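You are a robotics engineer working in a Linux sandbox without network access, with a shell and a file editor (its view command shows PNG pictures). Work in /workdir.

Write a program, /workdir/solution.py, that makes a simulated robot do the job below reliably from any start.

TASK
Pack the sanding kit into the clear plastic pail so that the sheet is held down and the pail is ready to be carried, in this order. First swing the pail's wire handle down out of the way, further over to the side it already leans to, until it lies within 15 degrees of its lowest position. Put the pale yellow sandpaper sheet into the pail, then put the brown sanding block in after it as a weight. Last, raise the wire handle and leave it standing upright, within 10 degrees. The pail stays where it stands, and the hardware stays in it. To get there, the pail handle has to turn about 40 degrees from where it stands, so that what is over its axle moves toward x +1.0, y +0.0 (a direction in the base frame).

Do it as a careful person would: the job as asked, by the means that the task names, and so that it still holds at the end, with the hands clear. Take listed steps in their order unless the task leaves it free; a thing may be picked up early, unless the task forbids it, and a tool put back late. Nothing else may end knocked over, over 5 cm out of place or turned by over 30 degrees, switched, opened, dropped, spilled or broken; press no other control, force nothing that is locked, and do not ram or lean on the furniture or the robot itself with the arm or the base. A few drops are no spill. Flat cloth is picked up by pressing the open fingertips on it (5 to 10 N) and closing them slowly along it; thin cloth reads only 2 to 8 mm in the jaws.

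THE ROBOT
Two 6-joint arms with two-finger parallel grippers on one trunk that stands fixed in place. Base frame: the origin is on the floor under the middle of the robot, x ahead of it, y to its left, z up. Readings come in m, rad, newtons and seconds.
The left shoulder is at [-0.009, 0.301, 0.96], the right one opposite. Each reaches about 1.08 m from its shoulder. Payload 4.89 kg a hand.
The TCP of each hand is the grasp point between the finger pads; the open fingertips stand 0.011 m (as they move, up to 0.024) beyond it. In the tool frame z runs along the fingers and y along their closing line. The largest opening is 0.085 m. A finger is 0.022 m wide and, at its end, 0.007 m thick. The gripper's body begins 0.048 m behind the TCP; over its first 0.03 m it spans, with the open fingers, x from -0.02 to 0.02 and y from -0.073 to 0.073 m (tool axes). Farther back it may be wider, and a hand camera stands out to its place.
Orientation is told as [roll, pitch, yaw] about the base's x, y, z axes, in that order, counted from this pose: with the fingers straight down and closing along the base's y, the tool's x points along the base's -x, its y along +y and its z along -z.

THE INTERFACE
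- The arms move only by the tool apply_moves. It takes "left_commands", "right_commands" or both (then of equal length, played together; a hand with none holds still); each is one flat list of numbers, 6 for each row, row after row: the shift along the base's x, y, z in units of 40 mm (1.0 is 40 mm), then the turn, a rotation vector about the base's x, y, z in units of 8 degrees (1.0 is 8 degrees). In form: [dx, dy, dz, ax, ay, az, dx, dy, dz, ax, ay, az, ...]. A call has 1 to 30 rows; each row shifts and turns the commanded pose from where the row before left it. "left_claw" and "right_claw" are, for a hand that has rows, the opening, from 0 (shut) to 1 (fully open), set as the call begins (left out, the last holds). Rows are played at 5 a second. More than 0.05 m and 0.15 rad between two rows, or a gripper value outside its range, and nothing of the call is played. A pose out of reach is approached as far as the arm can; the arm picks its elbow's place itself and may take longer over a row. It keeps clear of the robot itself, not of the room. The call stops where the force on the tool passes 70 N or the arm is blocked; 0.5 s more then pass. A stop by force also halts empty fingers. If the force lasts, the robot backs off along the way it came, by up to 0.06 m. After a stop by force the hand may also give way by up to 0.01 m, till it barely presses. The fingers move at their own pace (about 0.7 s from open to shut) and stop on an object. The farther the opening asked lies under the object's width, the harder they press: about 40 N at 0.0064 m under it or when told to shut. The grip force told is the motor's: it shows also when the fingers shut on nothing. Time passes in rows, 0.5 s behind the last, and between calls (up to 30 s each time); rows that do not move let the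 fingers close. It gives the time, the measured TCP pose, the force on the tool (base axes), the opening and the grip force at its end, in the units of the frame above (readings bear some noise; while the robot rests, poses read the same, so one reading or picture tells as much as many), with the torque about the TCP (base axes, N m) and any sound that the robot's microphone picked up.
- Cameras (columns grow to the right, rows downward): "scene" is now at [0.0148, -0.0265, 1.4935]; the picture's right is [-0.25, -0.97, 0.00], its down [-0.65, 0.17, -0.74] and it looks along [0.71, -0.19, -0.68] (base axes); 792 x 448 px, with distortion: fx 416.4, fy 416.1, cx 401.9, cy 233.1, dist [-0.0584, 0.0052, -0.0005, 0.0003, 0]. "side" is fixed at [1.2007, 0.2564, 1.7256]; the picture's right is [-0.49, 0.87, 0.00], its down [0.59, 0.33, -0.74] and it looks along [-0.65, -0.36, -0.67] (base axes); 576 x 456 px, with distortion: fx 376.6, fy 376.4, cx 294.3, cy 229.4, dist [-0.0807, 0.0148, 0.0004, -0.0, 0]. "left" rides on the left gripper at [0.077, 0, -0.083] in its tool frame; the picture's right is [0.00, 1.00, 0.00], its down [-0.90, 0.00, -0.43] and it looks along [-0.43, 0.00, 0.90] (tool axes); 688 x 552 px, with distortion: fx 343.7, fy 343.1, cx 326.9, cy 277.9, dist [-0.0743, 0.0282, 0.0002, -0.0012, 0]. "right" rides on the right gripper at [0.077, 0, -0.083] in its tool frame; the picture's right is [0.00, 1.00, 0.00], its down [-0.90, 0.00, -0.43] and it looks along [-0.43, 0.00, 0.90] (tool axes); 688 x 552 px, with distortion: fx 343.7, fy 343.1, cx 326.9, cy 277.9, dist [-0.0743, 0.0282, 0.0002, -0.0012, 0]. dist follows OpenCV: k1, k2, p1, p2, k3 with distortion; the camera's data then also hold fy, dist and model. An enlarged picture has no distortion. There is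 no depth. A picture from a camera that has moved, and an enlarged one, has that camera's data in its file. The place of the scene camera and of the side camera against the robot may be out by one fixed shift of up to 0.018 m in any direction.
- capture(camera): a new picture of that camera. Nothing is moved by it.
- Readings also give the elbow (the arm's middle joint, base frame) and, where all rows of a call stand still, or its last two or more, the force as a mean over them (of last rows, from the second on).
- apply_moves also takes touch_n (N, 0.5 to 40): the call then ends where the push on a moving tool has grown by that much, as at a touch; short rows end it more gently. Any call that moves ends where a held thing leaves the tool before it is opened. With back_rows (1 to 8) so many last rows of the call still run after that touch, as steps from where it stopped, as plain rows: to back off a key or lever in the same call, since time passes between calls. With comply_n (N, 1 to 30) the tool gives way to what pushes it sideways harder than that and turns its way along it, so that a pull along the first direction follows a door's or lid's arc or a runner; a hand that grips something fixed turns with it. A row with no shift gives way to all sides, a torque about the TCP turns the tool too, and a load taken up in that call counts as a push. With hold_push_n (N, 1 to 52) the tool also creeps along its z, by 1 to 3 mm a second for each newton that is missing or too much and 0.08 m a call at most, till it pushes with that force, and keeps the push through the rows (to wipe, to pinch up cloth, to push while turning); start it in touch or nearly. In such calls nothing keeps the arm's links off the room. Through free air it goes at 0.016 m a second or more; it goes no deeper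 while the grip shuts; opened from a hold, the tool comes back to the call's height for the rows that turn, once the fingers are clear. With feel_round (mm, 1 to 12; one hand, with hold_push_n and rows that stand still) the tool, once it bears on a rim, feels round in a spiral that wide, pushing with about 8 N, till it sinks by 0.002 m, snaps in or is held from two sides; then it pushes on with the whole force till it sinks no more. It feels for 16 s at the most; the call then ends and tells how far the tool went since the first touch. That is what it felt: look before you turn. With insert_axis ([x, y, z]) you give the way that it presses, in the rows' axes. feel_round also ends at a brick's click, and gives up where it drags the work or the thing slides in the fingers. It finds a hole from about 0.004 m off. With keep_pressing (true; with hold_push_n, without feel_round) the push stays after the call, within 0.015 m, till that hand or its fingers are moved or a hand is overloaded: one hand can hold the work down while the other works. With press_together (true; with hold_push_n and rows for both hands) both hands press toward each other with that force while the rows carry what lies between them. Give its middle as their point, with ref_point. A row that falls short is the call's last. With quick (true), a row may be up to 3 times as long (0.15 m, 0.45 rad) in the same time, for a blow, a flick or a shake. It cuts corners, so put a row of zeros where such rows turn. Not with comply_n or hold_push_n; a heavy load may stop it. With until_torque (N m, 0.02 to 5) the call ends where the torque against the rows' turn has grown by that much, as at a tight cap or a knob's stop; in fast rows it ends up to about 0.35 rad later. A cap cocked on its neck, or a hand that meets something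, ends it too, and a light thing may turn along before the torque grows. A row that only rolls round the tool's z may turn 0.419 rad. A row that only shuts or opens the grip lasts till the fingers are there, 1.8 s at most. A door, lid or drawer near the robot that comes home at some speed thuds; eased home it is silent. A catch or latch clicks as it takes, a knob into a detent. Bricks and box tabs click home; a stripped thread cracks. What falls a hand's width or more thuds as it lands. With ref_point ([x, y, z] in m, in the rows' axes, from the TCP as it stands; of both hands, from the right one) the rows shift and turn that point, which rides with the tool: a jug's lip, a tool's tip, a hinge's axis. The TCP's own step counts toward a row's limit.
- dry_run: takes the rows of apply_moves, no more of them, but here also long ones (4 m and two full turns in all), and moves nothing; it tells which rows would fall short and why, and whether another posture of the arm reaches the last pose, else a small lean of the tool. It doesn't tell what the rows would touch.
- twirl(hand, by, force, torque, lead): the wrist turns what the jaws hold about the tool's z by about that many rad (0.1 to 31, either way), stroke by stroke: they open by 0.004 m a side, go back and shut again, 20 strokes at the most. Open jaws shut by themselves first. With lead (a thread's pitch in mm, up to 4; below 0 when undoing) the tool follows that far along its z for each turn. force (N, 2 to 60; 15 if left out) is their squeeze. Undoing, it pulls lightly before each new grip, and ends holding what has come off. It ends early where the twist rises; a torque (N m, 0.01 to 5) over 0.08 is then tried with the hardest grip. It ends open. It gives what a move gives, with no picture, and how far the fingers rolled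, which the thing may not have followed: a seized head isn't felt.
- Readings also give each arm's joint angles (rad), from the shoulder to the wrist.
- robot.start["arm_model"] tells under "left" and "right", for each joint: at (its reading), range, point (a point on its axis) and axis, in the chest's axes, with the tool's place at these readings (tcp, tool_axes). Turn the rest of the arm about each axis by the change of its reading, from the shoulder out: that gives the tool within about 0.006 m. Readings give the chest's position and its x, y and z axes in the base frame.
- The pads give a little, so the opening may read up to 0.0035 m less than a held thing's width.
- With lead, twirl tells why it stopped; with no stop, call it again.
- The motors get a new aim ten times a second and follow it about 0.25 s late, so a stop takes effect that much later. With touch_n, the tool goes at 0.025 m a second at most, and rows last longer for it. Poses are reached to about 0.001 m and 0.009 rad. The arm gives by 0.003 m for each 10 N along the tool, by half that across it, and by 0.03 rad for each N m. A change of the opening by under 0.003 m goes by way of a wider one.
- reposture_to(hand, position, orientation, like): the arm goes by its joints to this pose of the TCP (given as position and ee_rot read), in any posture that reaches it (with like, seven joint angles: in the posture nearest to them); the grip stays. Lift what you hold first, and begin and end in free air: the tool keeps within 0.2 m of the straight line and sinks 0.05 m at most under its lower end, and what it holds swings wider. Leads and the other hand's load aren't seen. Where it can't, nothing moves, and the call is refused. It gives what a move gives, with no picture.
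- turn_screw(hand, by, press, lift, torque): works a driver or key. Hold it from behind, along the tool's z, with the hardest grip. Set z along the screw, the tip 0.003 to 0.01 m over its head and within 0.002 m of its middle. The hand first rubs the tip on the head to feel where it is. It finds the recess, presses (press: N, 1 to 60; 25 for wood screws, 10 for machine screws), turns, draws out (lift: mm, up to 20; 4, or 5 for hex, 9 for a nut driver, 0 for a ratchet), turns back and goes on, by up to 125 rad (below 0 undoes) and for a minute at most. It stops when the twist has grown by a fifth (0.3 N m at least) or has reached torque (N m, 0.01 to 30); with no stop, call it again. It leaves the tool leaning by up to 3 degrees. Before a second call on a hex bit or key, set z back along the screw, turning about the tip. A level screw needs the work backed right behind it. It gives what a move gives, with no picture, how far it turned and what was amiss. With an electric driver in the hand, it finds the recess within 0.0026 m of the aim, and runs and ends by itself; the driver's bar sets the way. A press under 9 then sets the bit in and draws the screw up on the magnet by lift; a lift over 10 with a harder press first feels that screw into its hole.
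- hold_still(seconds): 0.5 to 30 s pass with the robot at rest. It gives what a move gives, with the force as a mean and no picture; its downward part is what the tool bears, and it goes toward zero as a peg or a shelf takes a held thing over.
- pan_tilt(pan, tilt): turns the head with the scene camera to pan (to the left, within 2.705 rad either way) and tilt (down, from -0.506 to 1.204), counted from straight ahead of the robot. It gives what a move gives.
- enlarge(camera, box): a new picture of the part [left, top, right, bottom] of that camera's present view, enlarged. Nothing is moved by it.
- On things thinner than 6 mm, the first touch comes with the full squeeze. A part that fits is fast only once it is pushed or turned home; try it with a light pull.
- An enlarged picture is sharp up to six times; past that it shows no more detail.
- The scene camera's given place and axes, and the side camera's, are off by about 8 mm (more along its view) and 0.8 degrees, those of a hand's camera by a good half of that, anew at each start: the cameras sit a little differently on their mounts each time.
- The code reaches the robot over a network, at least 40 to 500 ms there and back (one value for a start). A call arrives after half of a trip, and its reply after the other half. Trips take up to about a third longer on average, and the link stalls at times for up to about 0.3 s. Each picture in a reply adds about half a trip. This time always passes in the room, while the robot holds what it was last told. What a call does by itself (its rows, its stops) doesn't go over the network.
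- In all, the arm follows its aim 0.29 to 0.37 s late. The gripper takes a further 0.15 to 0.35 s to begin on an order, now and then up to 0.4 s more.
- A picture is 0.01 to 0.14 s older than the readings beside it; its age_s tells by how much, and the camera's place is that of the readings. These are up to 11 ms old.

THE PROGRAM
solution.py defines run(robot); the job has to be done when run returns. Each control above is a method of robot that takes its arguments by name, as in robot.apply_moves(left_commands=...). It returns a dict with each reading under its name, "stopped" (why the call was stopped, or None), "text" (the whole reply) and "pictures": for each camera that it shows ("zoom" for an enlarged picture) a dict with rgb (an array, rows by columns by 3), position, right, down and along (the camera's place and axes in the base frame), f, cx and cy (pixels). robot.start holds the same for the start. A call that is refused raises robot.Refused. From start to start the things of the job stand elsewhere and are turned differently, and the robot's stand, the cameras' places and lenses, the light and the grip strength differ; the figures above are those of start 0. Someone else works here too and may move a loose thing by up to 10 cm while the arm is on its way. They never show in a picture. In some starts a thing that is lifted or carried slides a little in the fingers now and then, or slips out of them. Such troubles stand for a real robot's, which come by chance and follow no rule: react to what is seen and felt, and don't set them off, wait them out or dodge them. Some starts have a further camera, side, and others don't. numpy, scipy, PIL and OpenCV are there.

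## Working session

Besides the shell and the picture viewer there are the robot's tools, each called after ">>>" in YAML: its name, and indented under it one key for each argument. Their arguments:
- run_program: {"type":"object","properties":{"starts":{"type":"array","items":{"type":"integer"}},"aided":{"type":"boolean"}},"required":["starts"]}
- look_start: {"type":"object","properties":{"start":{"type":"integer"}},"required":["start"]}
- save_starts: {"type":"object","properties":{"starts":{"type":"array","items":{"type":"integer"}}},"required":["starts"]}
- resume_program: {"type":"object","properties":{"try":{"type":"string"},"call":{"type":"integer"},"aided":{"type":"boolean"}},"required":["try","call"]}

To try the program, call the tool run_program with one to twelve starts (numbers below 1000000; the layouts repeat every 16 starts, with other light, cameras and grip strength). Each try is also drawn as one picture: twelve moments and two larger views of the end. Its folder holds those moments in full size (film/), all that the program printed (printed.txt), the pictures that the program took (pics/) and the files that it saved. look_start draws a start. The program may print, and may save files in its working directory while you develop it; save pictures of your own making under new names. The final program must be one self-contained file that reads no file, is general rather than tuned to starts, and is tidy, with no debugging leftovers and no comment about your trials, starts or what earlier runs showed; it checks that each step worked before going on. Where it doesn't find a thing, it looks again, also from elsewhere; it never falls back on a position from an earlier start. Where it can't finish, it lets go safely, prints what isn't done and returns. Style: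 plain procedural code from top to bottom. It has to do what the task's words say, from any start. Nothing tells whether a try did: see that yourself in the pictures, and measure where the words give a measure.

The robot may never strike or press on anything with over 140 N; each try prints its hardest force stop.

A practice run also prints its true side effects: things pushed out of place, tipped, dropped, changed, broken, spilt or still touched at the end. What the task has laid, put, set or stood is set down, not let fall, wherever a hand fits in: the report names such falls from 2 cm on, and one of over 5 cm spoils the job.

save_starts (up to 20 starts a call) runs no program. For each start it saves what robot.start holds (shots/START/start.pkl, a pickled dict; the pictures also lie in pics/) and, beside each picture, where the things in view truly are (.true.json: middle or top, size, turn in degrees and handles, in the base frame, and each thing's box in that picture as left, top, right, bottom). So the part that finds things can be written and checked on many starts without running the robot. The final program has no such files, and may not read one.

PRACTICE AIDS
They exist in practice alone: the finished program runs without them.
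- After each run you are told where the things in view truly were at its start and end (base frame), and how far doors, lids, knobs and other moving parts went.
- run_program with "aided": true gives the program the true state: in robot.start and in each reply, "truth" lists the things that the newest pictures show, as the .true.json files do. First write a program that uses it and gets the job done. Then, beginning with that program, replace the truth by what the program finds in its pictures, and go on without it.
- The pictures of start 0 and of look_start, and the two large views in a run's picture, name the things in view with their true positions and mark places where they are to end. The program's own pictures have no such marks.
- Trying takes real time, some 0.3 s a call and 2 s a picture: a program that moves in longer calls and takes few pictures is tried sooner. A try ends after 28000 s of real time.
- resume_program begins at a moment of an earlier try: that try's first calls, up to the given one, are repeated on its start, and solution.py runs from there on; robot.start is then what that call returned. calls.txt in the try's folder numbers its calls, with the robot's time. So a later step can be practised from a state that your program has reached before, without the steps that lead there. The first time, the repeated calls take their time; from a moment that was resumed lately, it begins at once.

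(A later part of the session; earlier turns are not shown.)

View /workdir/m.png

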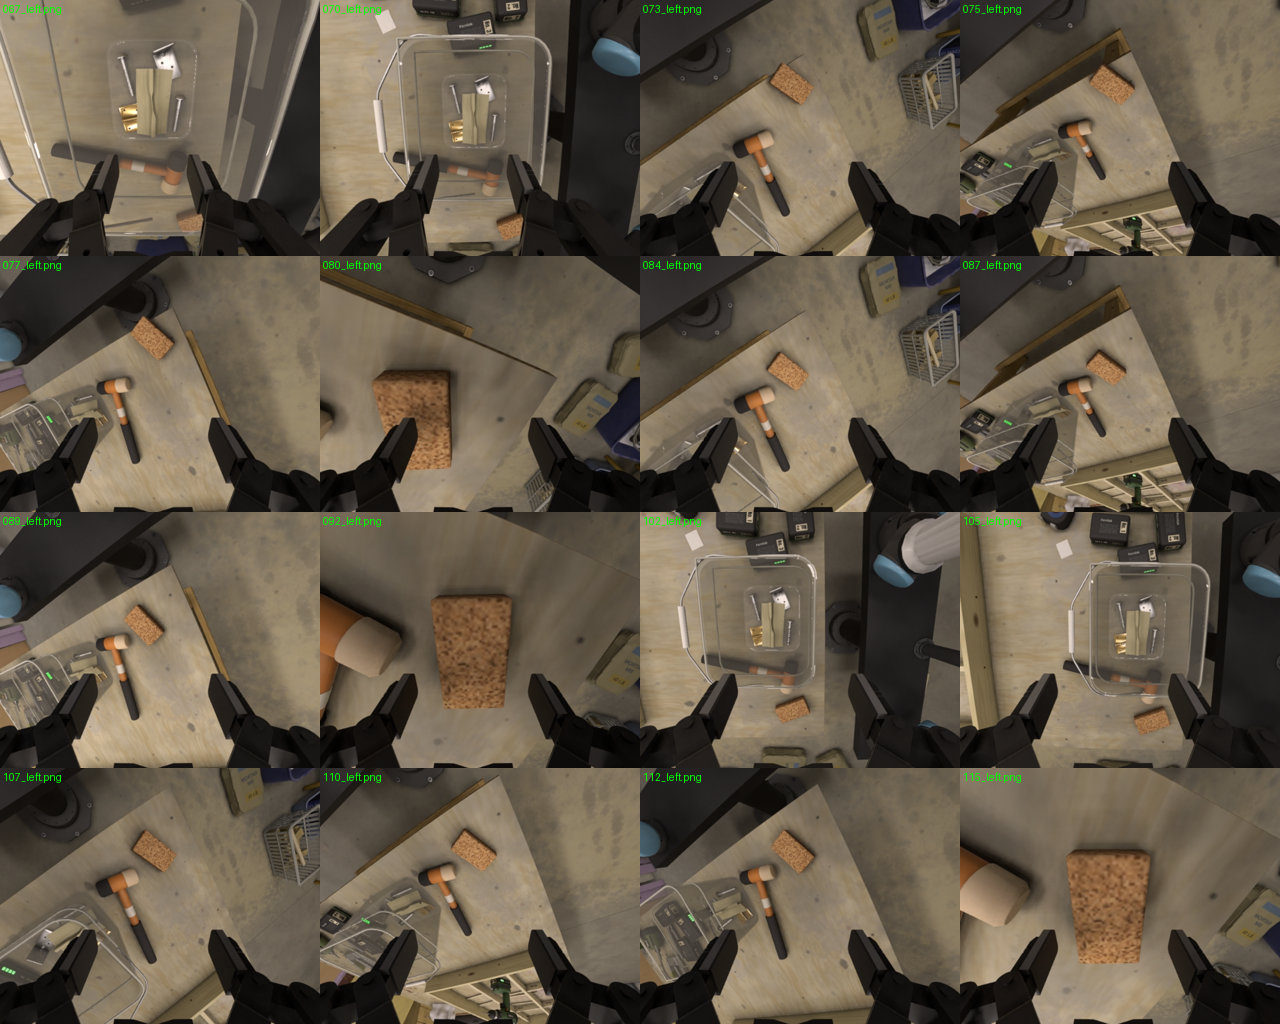

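>>> run_program:
  starts: [2004,2005,2006,2007,2010,2015,3015,3011,3020,3021,3008,3017]

```text
start 2004: the program ran to its end; ended at 193 s after 96 calls; force stops 0; side effects: none; picture: runs/019_start2004/film.png
truly, at the start (base frame, m): pail handle middle [0.592, -0.197, 1.203], turned to 35.0 degrees (shut -80.0, open 80.0); sandpaper sheet middle [0.89, 0.07, 0.9]; clear pail middle [0.52, -0.195, 1.012], turned 88.0 degrees; sanding block middle [0.591, 0.186, 0.915], turned -17.0 degrees; coach bolt middle [0.466, -0.153, 0.916], turned 82.0 degrees
truly, at the end (base frame, m): pail handle middle [0.525, -0.195, 1.226], turned to 0.5 degrees (shut -80.0, open 80.0); sandpaper sheet middle [0.52, -0.175, 0.911]; clear pail middle [0.524, -0.195, 1.012], turned 88.0 degrees; sanding block middle [0.53, -0.17, 0.928], turned 88.0 degrees; number 2 battery pack middle [0.425, -0.485, 0.925], turned 95.0 degrees; water pump pliers middle [0.524, -0.574, 0.908], turned 170.0 degrees; number 1 battery pack middle [0.6, -0.485, 0.925], turned 172.0 degrees; impact driver direction switch middle [0.487, -0.735, 0.931], slid to 0.0 (shut -0.005, open 0.005); impact driver chuck middle [0.545, -0.724, 0.93], turned to 0.0 degrees (shut 0.0, open 360.0); impact driver middle [0.468, -0.756, 0.933], turned -22.0 degrees; impact driver trigger middle [0.495, -0.76, 0.932], slid to -0.0 (shut 0.0, open 0.008); number 3 battery pack middle [0.52, -0.395, 0.925], turned -170.0 degrees
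truly, parts that move: pail handle turns from -80 (shut) to 80 (open) degrees: 35 at the start, 0.4 to 80 on the way, 0.5 at the end; tape measure lock slides from 0 (shut) to 10 (open) mm: 0 at the start, 0 to 0 on the way, 0 at the end; tape measure hook slides from 0 (shut) to 1000 (open) mm: -0 at the start, -0 to -0 on the way, -0 at the end; impact driver direction switch slides from -5 (shut) to 5 (open) mm: 0 at the start, 0 to 0 on the way, 0 at the end; impact driver chuck turns from 0 (shut) to 360 (open) degrees: 0 at the start, 0 to 0 on the way, 0 at the end; impact driver trigger slides from 0 (shut) to 8 (open) mm: -0 at the start, -0 to -0 on the way, -0 at the end
The kit is packed and the handle stands upright.

start 2005: the program ran to its end; ended at 212 s after 105 calls; force stops 0; side effects: none; picture: runs/019_start2005/film.png
truly, at the start (base frame, m): pail handle middle [0.592, -0.197, 1.203], turned to 35.0 degrees (shut -80.0, open 80.0); sandpaper sheet middle [0.89, 0.07, 0.9]; clear pail middle [0.52, -0.195, 1.012], turned 88.0 degrees; sanding block middle [0.617, 0.167, 0.915], turned 78.0 degrees
truly, at the end (base frame, m): pail handle middle [0.525, -0.196, 1.226], turned to -1.1 degrees (shut -80.0, open 80.0); sandpaper sheet middle [0.52, -0.179, 0.912]; clear pail middle [0.527, -0.196, 1.012], turned 88.0 degrees; sanding block middle [0.524, -0.18, 0.928], turned 87.0 degrees; number 2 battery pack middle [0.425, -0.485, 0.925], turned 95.0 degrees; water pump pliers middle [0.524, -0.574, 0.908], turned 170.0 degrees; number 1 battery pack middle [0.6, -0.485, 0.925], turned 172.0 degrees; impact driver direction switch middle [0.487, -0.735, 0.931], slid to 0.0 (shut -0.005, open 0.005);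 impact driver chuck middle [0.545, -0.724, 0.93], turned to 0.0 degrees (shut 0.0, open 360.0); impact driver middle [0.468, -0.756, 0.933], turned -22.0 degrees; impact driver trigger middle [0.495, -0.76, 0.932], slid to -0.0 (shut 0.0, open 0.008); number 3 battery pack middle [0.52, -0.395, 0.925], turned -170.0 degrees
truly, parts that move: pail handle turns from -80 (shut) to 80 (open) degrees: 35 at the start, -1.1 to 80 on the way, -1.1 at the end; tape measure lock slides from 0 (shut) to 10 (open) mm: 0 at the start, 0 to 0 on the way, 0 at the end; impact driver direction switch slides from -5 (shut) to 5 (open) mm: 0 at the start, 0 to 0 on the way, 0 at the end; impact driver chuck turns from 0 (shut) to 360 (open) degrees: 0 at the start, 0 to 0 on the way, 0 at the end; impact driver trigger slides from 0 (shut) to 8 (open) mm: -0 at the start, -0 to -0 on the way, -0 at the end
The kit is packed and the handle stands upright.

start 2006: the program ran to its end; ended at 268 s after 129 calls; force stops 0; side effects: none; picture: runs/019_start2006/film.png
truly, at the start (base frame, m): pail handle middle [0.592, -0.197, 1.203], turned to 35.0 degrees (shut -80.0, open 80.0); sandpaper sheet middle [0.89, 0.07, 0.9]; clear pail middle [0.52, -0.195, 1.012], turned 88.0 degrees; sanding block middle [0.668, 0.128, 0.915], turned -175.0 degrees; angle bracket middle [0.488, -0.254, 0.934], turned 110.0 degrees; number 3 battery pack middle [0.52, -0.395, 0.925], turned -170.0 degrees
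truly, at the end (base frame, m): pail handle middle [0.524, -0.196, 1.226], turned to 0.7 degrees (shut -80.0, open 80.0); sandpaper sheet middle [0.516, -0.176, 0.908]; clear pail middle [0.523, -0.196, 1.012], turned 88.0 degrees; sanding block middle [0.525, -0.176, 0.93], turned -91.0 degrees; number 2 battery pack middle [0.425, -0.485, 0.925], turned 95.0 degrees; water pump pliers middle [0.524, -0.574, 0.908], turned 170.0 degrees; number 1 battery pack middle [0.6, -0.485, 0.925], turned 172.0 degrees; impact driver direction switch middle [0.486, -0.736, 0.931], slid to 0.0 (shut -0.005, open 0.005); impact driver chuck middle [0.545, -0.724, 0.93], turned to 0.0 degrees (shut 0.0, open 360.0); impact driver middle [0.468, -0.756, 0.933], turned -22.0 degrees; impact driver trigger middle [0.495, -0.76, 0.932], slid to -0.0 (shut 0.0, open 0.008); number 3 battery pack middle [0.52, -0.395, 0.925], turned -170.0 degrees
truly, parts that move: pail handle turns from -80 (shut) to 80 (open) degrees: 35 at the start, 0.7 to 80 on the way, 0.7 at the end; tape measure lock slides from 0 (shut) to 10 (open) mm: 0 at the start, 0 to 0 on the way, 0 at the end; tape measure hook slides from 0 (shut) to 1000 (open) mm: -0 at the start, -0 to -0 on the way, -0 at the end; impact driver direction switch slides from -5 (shut) to 5 (open) mm: 0 at the start, 0 to 0 on the way, 0 at the end; impact driver chuck turns from 0 (shut) to 360 (open) degrees: 0 at the start, 0 to 0 on the way, 0 at the end; impact driver trigger slides from 0 (shut) to 8 (open) mm: -0 at the start, -0 to -0 on the way, -0 at the end
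Looking again: the left hand did not arrive: stopped in row 3 (left hand): the held thing left the tool; the commanded pose is now the measured one.
The kit is packed and the handle stands upright.

start 2007: the program ran to its end; ended at 224 s after 96 calls; force stops 0; side effects: none; picture: runs/019_start2007/film.png
truly, at the start (base frame, m): pail handle middle [0.642, -0.247, 1.203], turned to 35.0 degrees (shut -80.0, open 80.0); sandpaper sheet middle [0.94, 0.02, 0.9]; clear pail middle [0.57, -0.245, 1.012], turned 88.0 degrees; sanding block middle [0.71, 0.127, 0.915], turned -24.0 degrees
truly, at the end (base frame, m): pail handle middle [0.578, -0.245, 1.226], turned to 0.9 degrees (shut -80.0, open 80.0); sandpaper sheet middle [0.581, -0.219, 0.91]; clear pail middle [0.576, -0.245, 1.012], turned 88.0 degrees; sanding block middle [0.58, -0.215, 0.929], turned 89.0 degrees; number 2 battery pack middle [0.475, -0.535, 0.925], turned 95.0 degrees; number 3 battery pack middle [0.57, -0.445, 0.925], turned -170.0 degrees; water pump pliers middle [0.574, -0.624, 0.908], turned 170.0 degrees; number 1 battery pack middle [0.65, -0.535, 0.925], turned 172.0 degrees; impact driver direction switch middle [0.536, -0.786, 0.931], slid to 0.0 (shut -0.005, open 0.005)
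truly, parts that move: pail handle turns from -80 (shut) to 80 (open) degrees: 35 at the start, 0.9 to 80 on the way, 0.9 at the end; tape measure lock slides from 0 (shut) to 10 (open) mm: 0 at the start, 0 to 0 on the way, 0 at the end; tape measure hook slides from 0 (shut) to 1000 (open) mm: -0 at the start, -0 to -0 on the way, -0 at the end; impact driver direction switch slides from -5 (shut) to 5 (open) mm: 0 at the start, 0 to 0 on the way, 0 at the end
The kit is packed and the handle stands upright.

start 2010: the program ran to its end; ended at 249 s after 128 calls; force stops 0; side effects: none; picture: runs/019_start2010/film.png
truly, at the start (base frame, m): pail handle middle [0.592, -0.147, 1.203], turned to 35.0 degrees (shut -80.0, open 80.0); sandpaper sheet middle [0.89, 0.12, 0.9]; clear pail middle [0.52, -0.145, 1.012], turned 88.0 degrees; sanding block middle [0.399, 0.229, 0.915], turned -157.0 degrees; angle bracket middle [0.488, -0.204, 0.934], turned 110.0 degrees; number 3 battery pack middle [0.52, -0.345, 0.925], turned -170.0 degrees; number 2 battery pack middle [0.425, -0.435, 0.925], turned 95.0 degrees
truly, at the end (base frame, m): pail handle middle [0.528, -0.145, 1.226], turned to 0.8 degrees (shut -80.0, open 80.0); sandpaper sheet middle [0.523, -0.126, 0.912]; clear pail middle [0.527, -0.145, 1.012], turned 89.0 degrees; sanding block middle [0.53, -0.127, 0.926], turned -90.0 degrees; impact driver direction switch middle [0.487, -0.685, 0.931], slid to 0.0 (shut -0.005, open 0.005); impact driver chuck middle [0.545, -0.674, 0.93], turned to 0.0 degrees (shut 0.0, open 360.0); impact driver middle [0.468, -0.706, 0.933], turned -22.0 degrees; impact driver trigger middle [0.495, -0.71, 0.932], slid to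 -0.0 (shut 0.0, open 0.008); water pump pliers middle [0.524, -0.524, 0.908], turned 170.0 degrees; number 2 battery pack middle [0.425, -0.435, 0.925], turned 95.0 degrees; number 1 battery pack middle [0.6, -0.435, 0.925], turned 172.0 degrees
truly, parts that move: pail handle turns from -80 (shut) to 80 (open) degrees: 35 at the start, 0.8 to 80 on the way, 0.8 at the end; tape measure lock slides from 0 (shut) to 10 (open) mm: 0 at the start, 0 to 0 on the way, 0 at the end; tape measure hook slides from 0 (shut) to 1000 (open) mm: -0 at the start, -0 to -0 on the way, -0 at the end; impact driver direction switch slides from -5 (shut) to 5 (open) mm: 0 at the start, 0 to 0 on the way, 0 at the end; impact driver chuck turns from 0 (shut) to 360 (open) degrees: 0 at the start, 0 to 0 on the way, 0 at the end; impact driver trigger slides from 0 (shut) to 8 (open) mm: -0 at the start, -0 to -0 on the way, -0 at the end; cordless drill chuck turns from 0 (shut) to 360 (open) degrees: 0 at the start, 0 to 0 on the way, 0 at the end
Looking again: the left hand did not arrive: stopped in row 8 (left hand): the held thing left the tool; the commanded pose is now the measured one.
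The kit is packed and the handle stands upright.

start 2015: the program ran to its end; ended at 188 s after 95 calls; force stops 0; side effects: none; picture: runs/019_start2015/film.png
truly, at the start (base frame, m): pail handle middle [0.592, -0.147, 1.203], turned to 35.0 degrees (shut -80.0, open 80.0); sandpaper sheet middle [0.89, 0.12, 0.9]; clear pail middle [0.52, -0.145, 1.012], turned 88.0 degrees; sanding block middle [0.659, 0.239, 0.915], turned 138.0 degrees
truly, at the end (base frame, m): pail handle middle [0.526, -0.144, 1.226], turned to 1.6 degrees (shut -80.0, open 80.0); sandpaper sheet middle [0.511, -0.124, 0.913]; clear pail middle [0.522, -0.144, 1.012], turned 89.0 degrees; sanding block middle [0.53, -0.123, 0.926], turned 89.0 degrees; impact driver direction switch middle [0.486, -0.686, 0.931], slid to 0.0 (shut -0.005, open 0.005); impact driver chuck middle [0.545, -0.674, 0.93], turned to 0.0 degrees (shut 0.0, open 360.0); impact driver middle [0.468, -0.706, 0.933], turned -22.0 degrees; impact driver trigger middle [0.495, -0.71, 0.932], slid to -0.0 (shut 0.0, open 0.008); water pump pliers middle [0.524, -0.524, 0.908], turned 170.0 degrees; number 2 battery pack middle [0.425, -0.435, 0.925], turned 95.0 degrees; number 1 battery pack middle [0.6, -0.435, 0.925], turned 172.0 degrees
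truly, parts that move: pail handle turns from -80 (shut) to 80 (open) degrees: 35 at the start, 1.6 to 80 on the way, 1.6 at the end; tape measure lock slides from 0 (shut) to 10 (open) mm: 0 at the start, 0 to 0 on the way, 0 at the end; tape measure hook slides from 0 (shut) to 1000 (open) mm: -0 at the start, -0 to -0 on the way, -0 at the end; impact driver direction switch slides from -5 (shut) to 5 (open) mm: 0 at the start, 0 to 0 on the way, 0 at the end; impact driver chuck turns from 0 (shut) to 360 (open) degrees: 0 at the start, 0 to 0 on the way, 0 at the end; impact driver trigger slides from 0 (shut) to 8 (open) mm: -0 at the start, -0 to -0 on the way, -0 at the end; cordless drill chuck turns from 0 (shut) to 360 (open) degrees: 0 at the start, 0 to 0 on the way, 0 at the end
The kit is packed and the handle stands upright.

start 3015: the program ran to its end; ended at 188 s after 95 calls; force stops 0; side effects: none; picture: runs/019_start3015/film.png
truly, at the start (base frame, m): pail handle middle [0.642, -0.247, 1.203], turned to 35.0 degrees (shut -80.0, open 80.0); sandpaper sheet middle [0.94, 0.02, 0.9]; clear pail middle [0.57, -0.245, 1.012], turned 88.0 degrees; sanding block middle [0.71, 0.127, 0.915], turned -24.0 degrees
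truly, at the end (base frame, m): pail handle middle [0.578, -0.245, 1.226], turned to 0.4 degrees (shut -80.0, open 80.0); sandpaper sheet middle [0.57, -0.228, 0.912]; clear pail middle [0.577, -0.245, 1.012], turned 88.0 degrees; sanding block middle [0.588, -0.222, 0.931], turned 87.0 degrees; number 2 battery pack middle [0.475, -0.535, 0.925], turned 95.0 degrees; number 3 battery pack middle [0.57, -0.445, 0.925], turned -170.0 degrees; water pump pliers middle [0.574, -0.624, 0.908], turned 170.0 degrees; number 1 battery pack middle [0.65, -0.535, 0.925], turned 172.0 degrees; impact driver direction switch middle [0.536, -0.786, 0.931], slid to 0.0 (shut -0.005, open 0.005); impact driver middle [0.518, -0.806, 0.933], turned -22.0 degrees
truly, parts that move: pail handle turns from -80 (shut) to 80 (open) degrees: 35 at the start, 0.4 to 80 on the way, 0.4 at the end; tape measure lock slides from 0 (shut) to 10 (open) mm: 0 at the start, 0 to 0 on the way, 0 at the end; tape measure hook slides from 0 (shut) to 1000 (open) mm: -0 at the start, -0 to -0 on the way, -0 at the end; impact driver direction switch slides from -5 (shut) to 5 (open) mm: 0 at the start, 0 to 0 on the way, 0 at the end
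The kit is packed and the handle stands upright.

start 3011: the program ran to its end; ended at 195 s after 96 calls; force stops 0; side effects: none; picture: runs/019_start3011/film.png
truly, at the start (base frame, m): pail handle middle [0.592, -0.147, 1.203], turned to 35.0 degrees (shut -80.0, open 80.0); sandpaper sheet middle [0.89, 0.12, 0.9]; clear pail middle [0.52, -0.145, 1.012], turned 88.0 degrees; sanding block middle [0.735, 0.19, 0.915], turned -10.0 degrees
truly, at the end (base frame, m): pail handle middle [0.529, -0.144, 1.226], turned to 0.2 degrees (shut -80.0, open 80.0); sandpaper sheet middle [0.521, -0.126, 0.912]; clear pail middle [0.528, -0.144, 1.012], turned 88.0 degrees; sanding block middle [0.526, -0.123, 0.927], turned 88.0 degrees; impact driver direction switch middle [0.486, -0.686, 0.931], slid to 0.0 (shut -0.005, open 0.005); impact driver chuck middle [0.545, -0.674, 0.93], turned to 0.0 degrees (shut 0.0, open 360.0); impact driver middle [0.468, -0.706, 0.933], turned -22.0 degrees; impact driver trigger middle [0.495, -0.71, 0.932], slid to -0.0 (shut 0.0, open 0.008); water pump pliers middle [0.524, -0.524, 0.908], turned 170.0 degrees; number 2 battery pack middle [0.425, -0.435, 0.925], turned 95.0 degrees; number 1 battery pack middle [0.6, -0.435, 0.925], turned 172.0 degrees
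truly, parts that move: pail handle turns from -80 (shut) to 80 (open) degrees: 35 at the start, 0.2 to 80 on the way, 0.2 at the end; tape measure lock slides from 0 (shut) to 10 (open) mm: 0 at the start, 0 to 0 on the way, 0 at the end; tape measure hook slides from 0 (shut) to 1000 (open) mm: -0 at the start, -0 to -0 on the way, -0 at the end; impact driver direction switch slides from -5 (shut) to 5 (open) mm: 0 at the start, 0 to 0 on the way, 0 at the end; impact driver chuck turns from 0 (shut) to 360 (open) degrees: 0 at the start, 0 to 0 on the way, 0 at the end; impact driver trigger slides from 0 (shut) to 8 (open) mm: -0 at the start, -0 to -0 on the way, -0 at the end
The kit is packed and the handle stands upright.

start 3020: the program ran to its end; ended at 214 s after 96 calls; force stops 0; side effects: none; picture: runs/019_start3020/film.png
truly, at the start (base frame, m): pail handle middle [0.592, -0.197, 1.203], turned to 35.0 degrees (shut -80.0, open 80.0); sandpaper sheet middle [0.89, 0.07, 0.9]; clear pail middle [0.52, -0.195, 1.012], turned 88.0 degrees; sanding block middle [0.598, 0.18, 0.915], turned -15.0 degrees; angle bracket middle [0.488, -0.254, 0.934], turned 110.0 degrees; number 3 battery pack middle [0.52, -0.395, 0.925], turned -170.0 degrees
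truly, at the end (base frame, m): pail handle middle [0.527, -0.194, 1.226], turned to 0.7 degrees (shut -80.0, open 80.0); sandpaper sheet middle [0.53, -0.176, 0.91]; clear pail middle [0.526, -0.194, 1.012], turned 88.0 degrees; sanding block middle [0.517, -0.174, 0.93], turned 87.0 degrees; number 2 battery pack middle [0.425, -0.485, 0.925], turned 95.0 degrees; water pump pliers middle [0.524, -0.574, 0.908], turned 170.0 degrees; number 1 battery pack middle [0.6, -0.485, 0.925], turned 172.0 degrees; impact driver direction switch middle [0.486, -0.736, 0.931], slid to 0.0 (shut -0.005, open 0.005); impact driver chuck middle [0.545, -0.724, 0.93], turned to 0.0 degrees (shut 0.0, open 360.0); impact driver middle [0.468, -0.756, 0.933], turned -22.0 degrees; number 3 battery pack middle [0.52, -0.395, 0.925], turned -170.0 degrees; impact driver trigger middle [0.495, -0.76, 0.932], slid to -0.0 (shut 0.0, open 0.008)
truly, parts that move: pail handle turns from -80 (shut) to 80 (open) degrees: 35 at the start, 0.7 to 80 on the way, 0.7 at the end; tape measure lock slides from 0 (shut) to 10 (open) mm: 0 at the start, 0 to 0 on the way, 0 at the end; tape measure hook slides from 0 (shut) to 1000 (open) mm: -0 at the start, -0 to -0 on the way, -0 at the end; impact driver direction switch slides from -5 (shut) to 5 (open) mm: 0 at the start, 0 to 0 on the way, 0 at the end; impact driver chuck turns from 0 (shut) to 360 (open) degrees: 0 at the start, 0 to 0 on the way, 0 at the end; impact driver trigger slides from 0 (shut) to 8 (open) mm: -0 at the start, -0 to -0 on the way, -0 at the end
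The kit is packed and the handle stands upright.

start 3021: the program ran to its end; ended at 218 s after 96 calls; force stops 0; side effects: none; picture: runs/019_start3021/film.png
truly, at the start (base frame, m): pail handle middle [0.592, -0.197, 1.203], turned to 35.0 degrees (shut -80.0, open 80.0); sandpaper sheet middle [0.89, 0.07, 0.9]; clear pail middle [0.52, -0.195, 1.012], turned 88.0 degrees; sanding block middle [0.444, 0.131, 0.915], turned 110.0 degrees; angle bracket middle [0.488, -0.254, 0.934], turned 110.0 degrees; number 3 battery pack middle [0.52, -0.395, 0.925], turned -170.0 degrees
truly, at the end (base frame, m): pail handle middle [0.523, -0.194, 1.226], turned to -0.2 degrees (shut -80.0, open 80.0); sandpaper sheet middle [0.531, -0.183, 0.913]; clear pail middle [0.523, -0.194, 1.012], turned 88.0 degrees; sanding block middle [0.525, -0.169, 0.93], turned 87.0 degrees; number 2 battery pack middle [0.425, -0.485, 0.925], turned 95.0 degrees; water pump pliers middle [0.524, -0.574, 0.908], turned 170.0 degrees; number 1 battery pack middle [0.6, -0.485, 0.925], turned 172.0 degrees; impact driver direction switch middle [0.486, -0.736, 0.931], slid to 0.0 (shut -0.005, open 0.005); impact driver chuck middle [0.545, -0.724, 0.93], turned to 0.0 degrees (shut 0.0, open 360.0); impact driver middle [0.468, -0.756, 0.933], turned -22.0 degrees; impact driver trigger middle [0.495, -0.76, 0.932], slid to -0.0 (shut 0.0, open 0.008); number 3 battery pack middle [0.52, -0.395, 0.925], turned -170.0 degrees
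truly, parts that move: pail handle turns from -80 (shut) to 80 (open) degrees: 35 at the start, -0.2 to 80 on the way, -0.2 at the end; tape measure lock slides from 0 (shut) to 10 (open) mm: 0 at the start, 0 to 0 on the way, 0 at the end; impact driver direction switch slides from -5 (shut) to 5 (open) mm: 0 at the start, 0 to 0 on the way, 0 at the end; impact driver chuck turns from 0 (shut) to 360 (open) degrees: 0 at the start, 0 to 0 on the way, 0 at the end; impact driver trigger slides from 0 (shut) to 8 (open) mm: -0 at the start, -0 to -0 on the way, -0 at the end
The kit is packed and the handle stands upright.

start 3008: the program ran to its end; ended at 208 s after 96 calls; force stops 0; side effects: none; picture: runs/019_start3008/film.png
truly, at the start (base frame, m): pail handle middle [0.642, -0.247, 1.203], turned to 35.0 degrees (shut -80.0, open 80.0); sandpaper sheet middle [0.94, 0.02, 0.9]; clear pail middle [0.57, -0.245, 1.012], turned 88.0 degrees; sanding block middle [0.635, 0.11, 0.915], turned 176.0 degrees
truly, at the end (base frame, m): pail handle middle [0.579, -0.244, 1.226], turned to 0.9 degrees (shut -80.0, open 80.0); sandpaper sheet middle [0.586, -0.224, 0.91]; clear pail middle [0.577, -0.244, 1.012], turned 89.0 degrees; sanding block middle [0.587, -0.224, 0.929], turned -93.0 degrees; number 2 battery pack middle [0.475, -0.535, 0.925], turned 95.0 degrees; number 3 battery pack middle [0.57, -0.445, 0.925], turned -170.0 degrees; water pump pliers middle [0.574, -0.624, 0.908], turned 170.0 degrees; number 1 battery pack middle [0.65, -0.535, 0.925], turned 172.0 degrees; impact driver direction switch middle [0.536, -0.786, 0.931], slid to 0.0 (shut -0.005, open 0.005)
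truly, parts that move: pail handle turns from -80 (shut) to 80 (open) degrees: 35 at the start, 0.7 to 80 on the way, 0.9 at the end; tape measure lock slides from 0 (shut) to 10 (open) mm: 0 at the start, 0 to 0 on the way, 0 at the end; tape measure hook slides from 0 (shut) to 1000 (open) mm: -0 at the start, -0 to -0 on the way, -0 at the end; impact driver direction switch slides from -5 (shut) to 5 (open) mm: 0 at the start, 0 to 0 on the way, 0 at the end
The kit is packed and the handle stands upright.

start 3017: the program ran to its end; ended at 195 s after 94 calls; force stops 0; side effects: none; picture: runs/019_start3017/film.png
truly, at the start (base frame, m): pail handle middle [0.592, -0.147, 1.203], turned to 35.0 degrees (shut -80.0, open 80.0); sandpaper sheet middle [0.89, 0.12, 0.9]; clear pail middle [0.52, -0.145, 1.012], turned 88.0 degrees; sanding block middle [0.543, 0.169, 0.915], turned -14.0 degrees
truly, at the end (base frame, m): pail handle middle [0.527, -0.146, 1.226], turned to 0.1 degrees (shut -80.0, open 80.0); sandpaper sheet middle [0.527, -0.132, 0.912]; clear pail middle [0.527, -0.146, 1.012], turned 89.0 degrees; sanding block middle [0.526, -0.126, 0.932], turned 89.0 degrees; impact driver direction switch middle [0.487, -0.685, 0.931], slid to 0.0 (shut -0.005, open 0.005); impact driver chuck middle [0.545, -0.674, 0.93], turned to 0.0 degrees (shut 0.0, open 360.0); impact driver middle [0.468, -0.706, 0.933], turned -22.0 degrees; impact driver trigger middle [0.495, -0.71, 0.932], slid to -0.0 (shut 0.0, open 0.008); water pump pliers middle [0.524, -0.524, 0.908], turned 170.0 degrees; number 2 battery pack middle [0.425, -0.435, 0.925], turned 95.0 degrees; number 1 battery pack middle [0.6, -0.435, 0.925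], turned 172.0 degrees
truly, parts that move: pail handle turns from -80 (shut) to 80 (open) degrees: 35 at the start, 0.1 to 80 on the way, 0.1 at the end; tape measure lock slides from 0 (shut) to 10 (open) mm: 0 at the start, 0 to 0 on the way, 0 at the end; tape measure hook slides from 0 (shut) to 1000 (open) mm: -0 at the start, -0 to -0 on the way, -0 at the end; impact driver direction switch slides from -5 (shut) to 5 (open) mm: 0 at the start, 0 to 0 on the way, 0 at the end; impact driver chuck turns from 0 (shut) to 360 (open) degrees: 0 at the start, 0 to 0 on the way, 0 at the end; impact driver trigger slides from 0 (shut) to 8 (open) mm: -0 at the start, -0 to -0 on the way, -0 at the end
The kit is packed and the handle stands upright.
```

```bash
cd /workdir && cmp solution.py runs/019_start3017/solution.py && cmp solution.py runs/018_start1000/solution.py && echo same file && python - <<'E'
from PIL import Image, ImageDraw
import glob,os
runs=sorted(glob.glob('runs/018_*')+glob.glob('runs/019_*'))
W=210
m=Image.new('RGB',(W*6,W*4+2*190))
for k,r in enumerate(runs):
    f=sorted(glob.glob(r+'/pics/*_left.png'))[-2]
    im=Image.open(f).convert('RGB').crop((190,50,470,330)).resize((W,W)); ImageDraw.Draw(im).text((3,3),r[9:],fill=(0,255,0)); m.paste(im,(W*(k%6),W*(k//6)))
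for j,r in enumerate(['runs/019_start2006','runs/019_start2010']):
    fs=sorted(glob.glob(r+'/film/*.png'))[6:10]
    for k,f in enumerate(fs):
        im=Image.open(f).convert('RGB').resize((315,185)); ImageDraw.Draw(im).text((3,3),r[9:]+' '+os.path.basename(f),fill=(0,255,0)); m.paste(im,(315*k,W*4+190*j))
m.save('m.png')
E
for r in 2006 2010 2004; do echo $r; sed -n '54,74p' runs/019_start$r/calls.txt | awk '{printf "%s:%s%s ",$1,substr($4,1,1),$2}'; echo; done
```

```text
same file
2006
54:a109.1 55:c109.2 56:a111.2 57:c111.4 58:a122.7 59:c122.8 60:a124.8 61:c125.0 62:a127.0 63:c127.3 64:a134.2 65:c134.4 66:a135.6 67:a138.0 68:a139.8 69:a141.2 70:a142.4 71:a144.0 72:a147.0 73:a148.2 74:a152.1 
2010
54:c97.7 55:a99.3 56:c99.3 57:a112.9 58:c113.0 59:a115.1 60:c115.1 61:a117.2 62:c117.2 63:a124.2 64:c124.3 65:a125.3 66:a127.7 67:a129.4 68:a130.9 69:a132.9 70:a134.4 71:a136.3 72:a137.5 73:a139.9 74:c140.0 
2004
54:a101.9 55:a104.6 56:c104.8 57:a106.6 58:c106.7 59:a119.8 60:c119.9 61:a122.1 62:c122.2 63:a124.2 64:c124.3 65:a130.4 66:c130.6 67:a131.6 68:a133.9 69:a135.5 70:a136.8 71:a140.9 72:c141.1 73:a144.5 74:a150.6 
```

View /workdir/m.png

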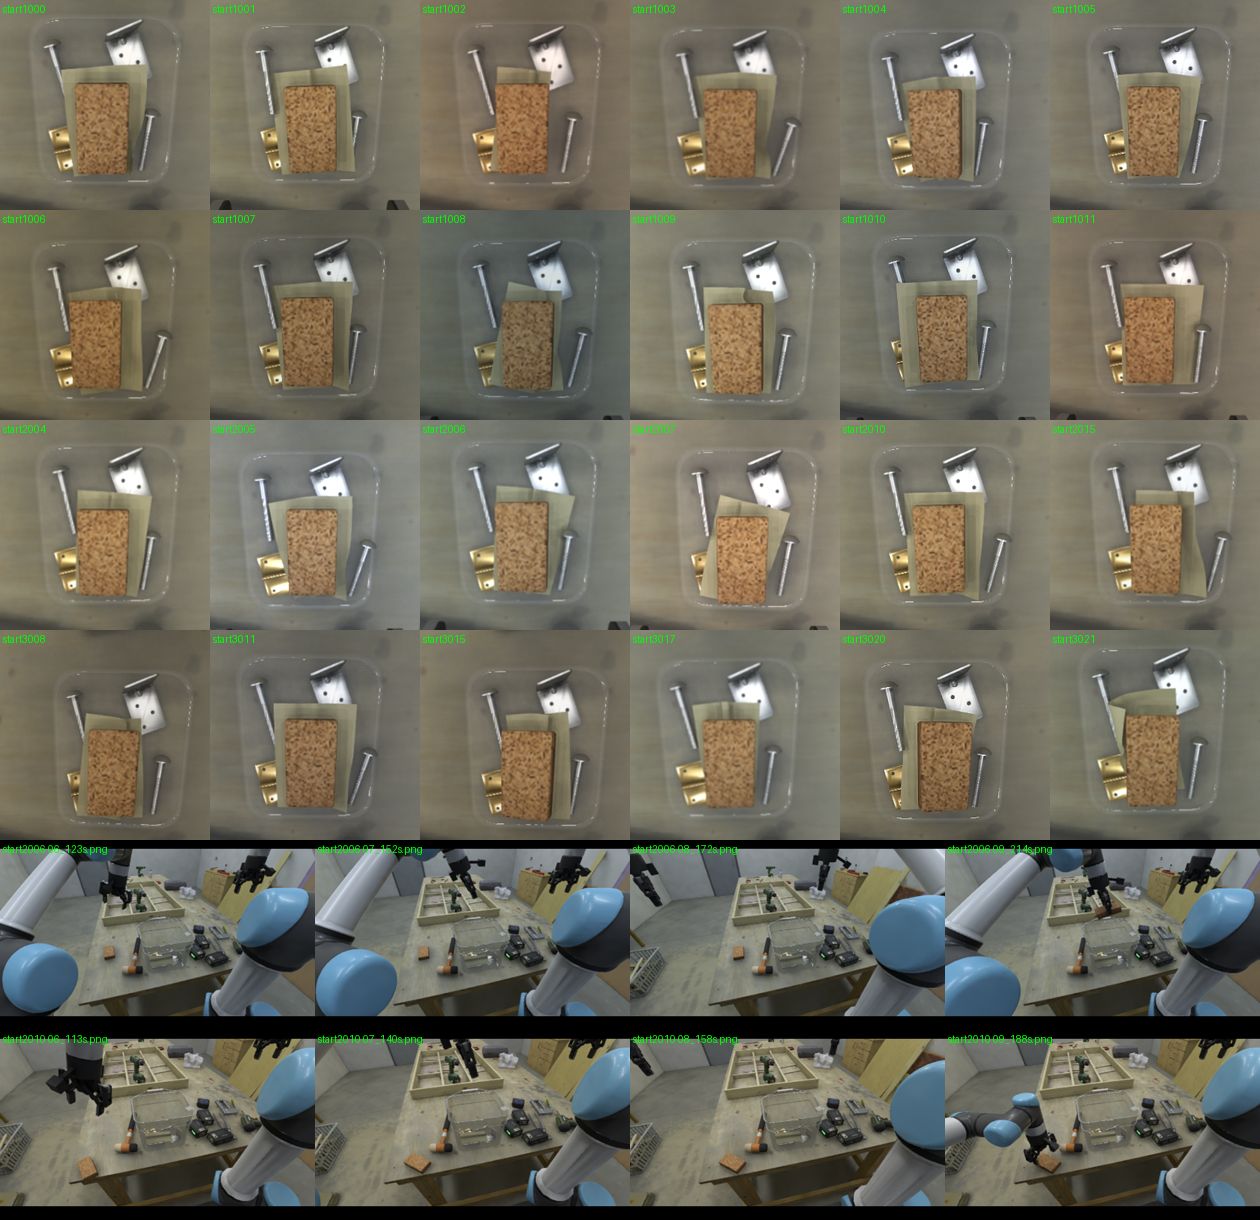

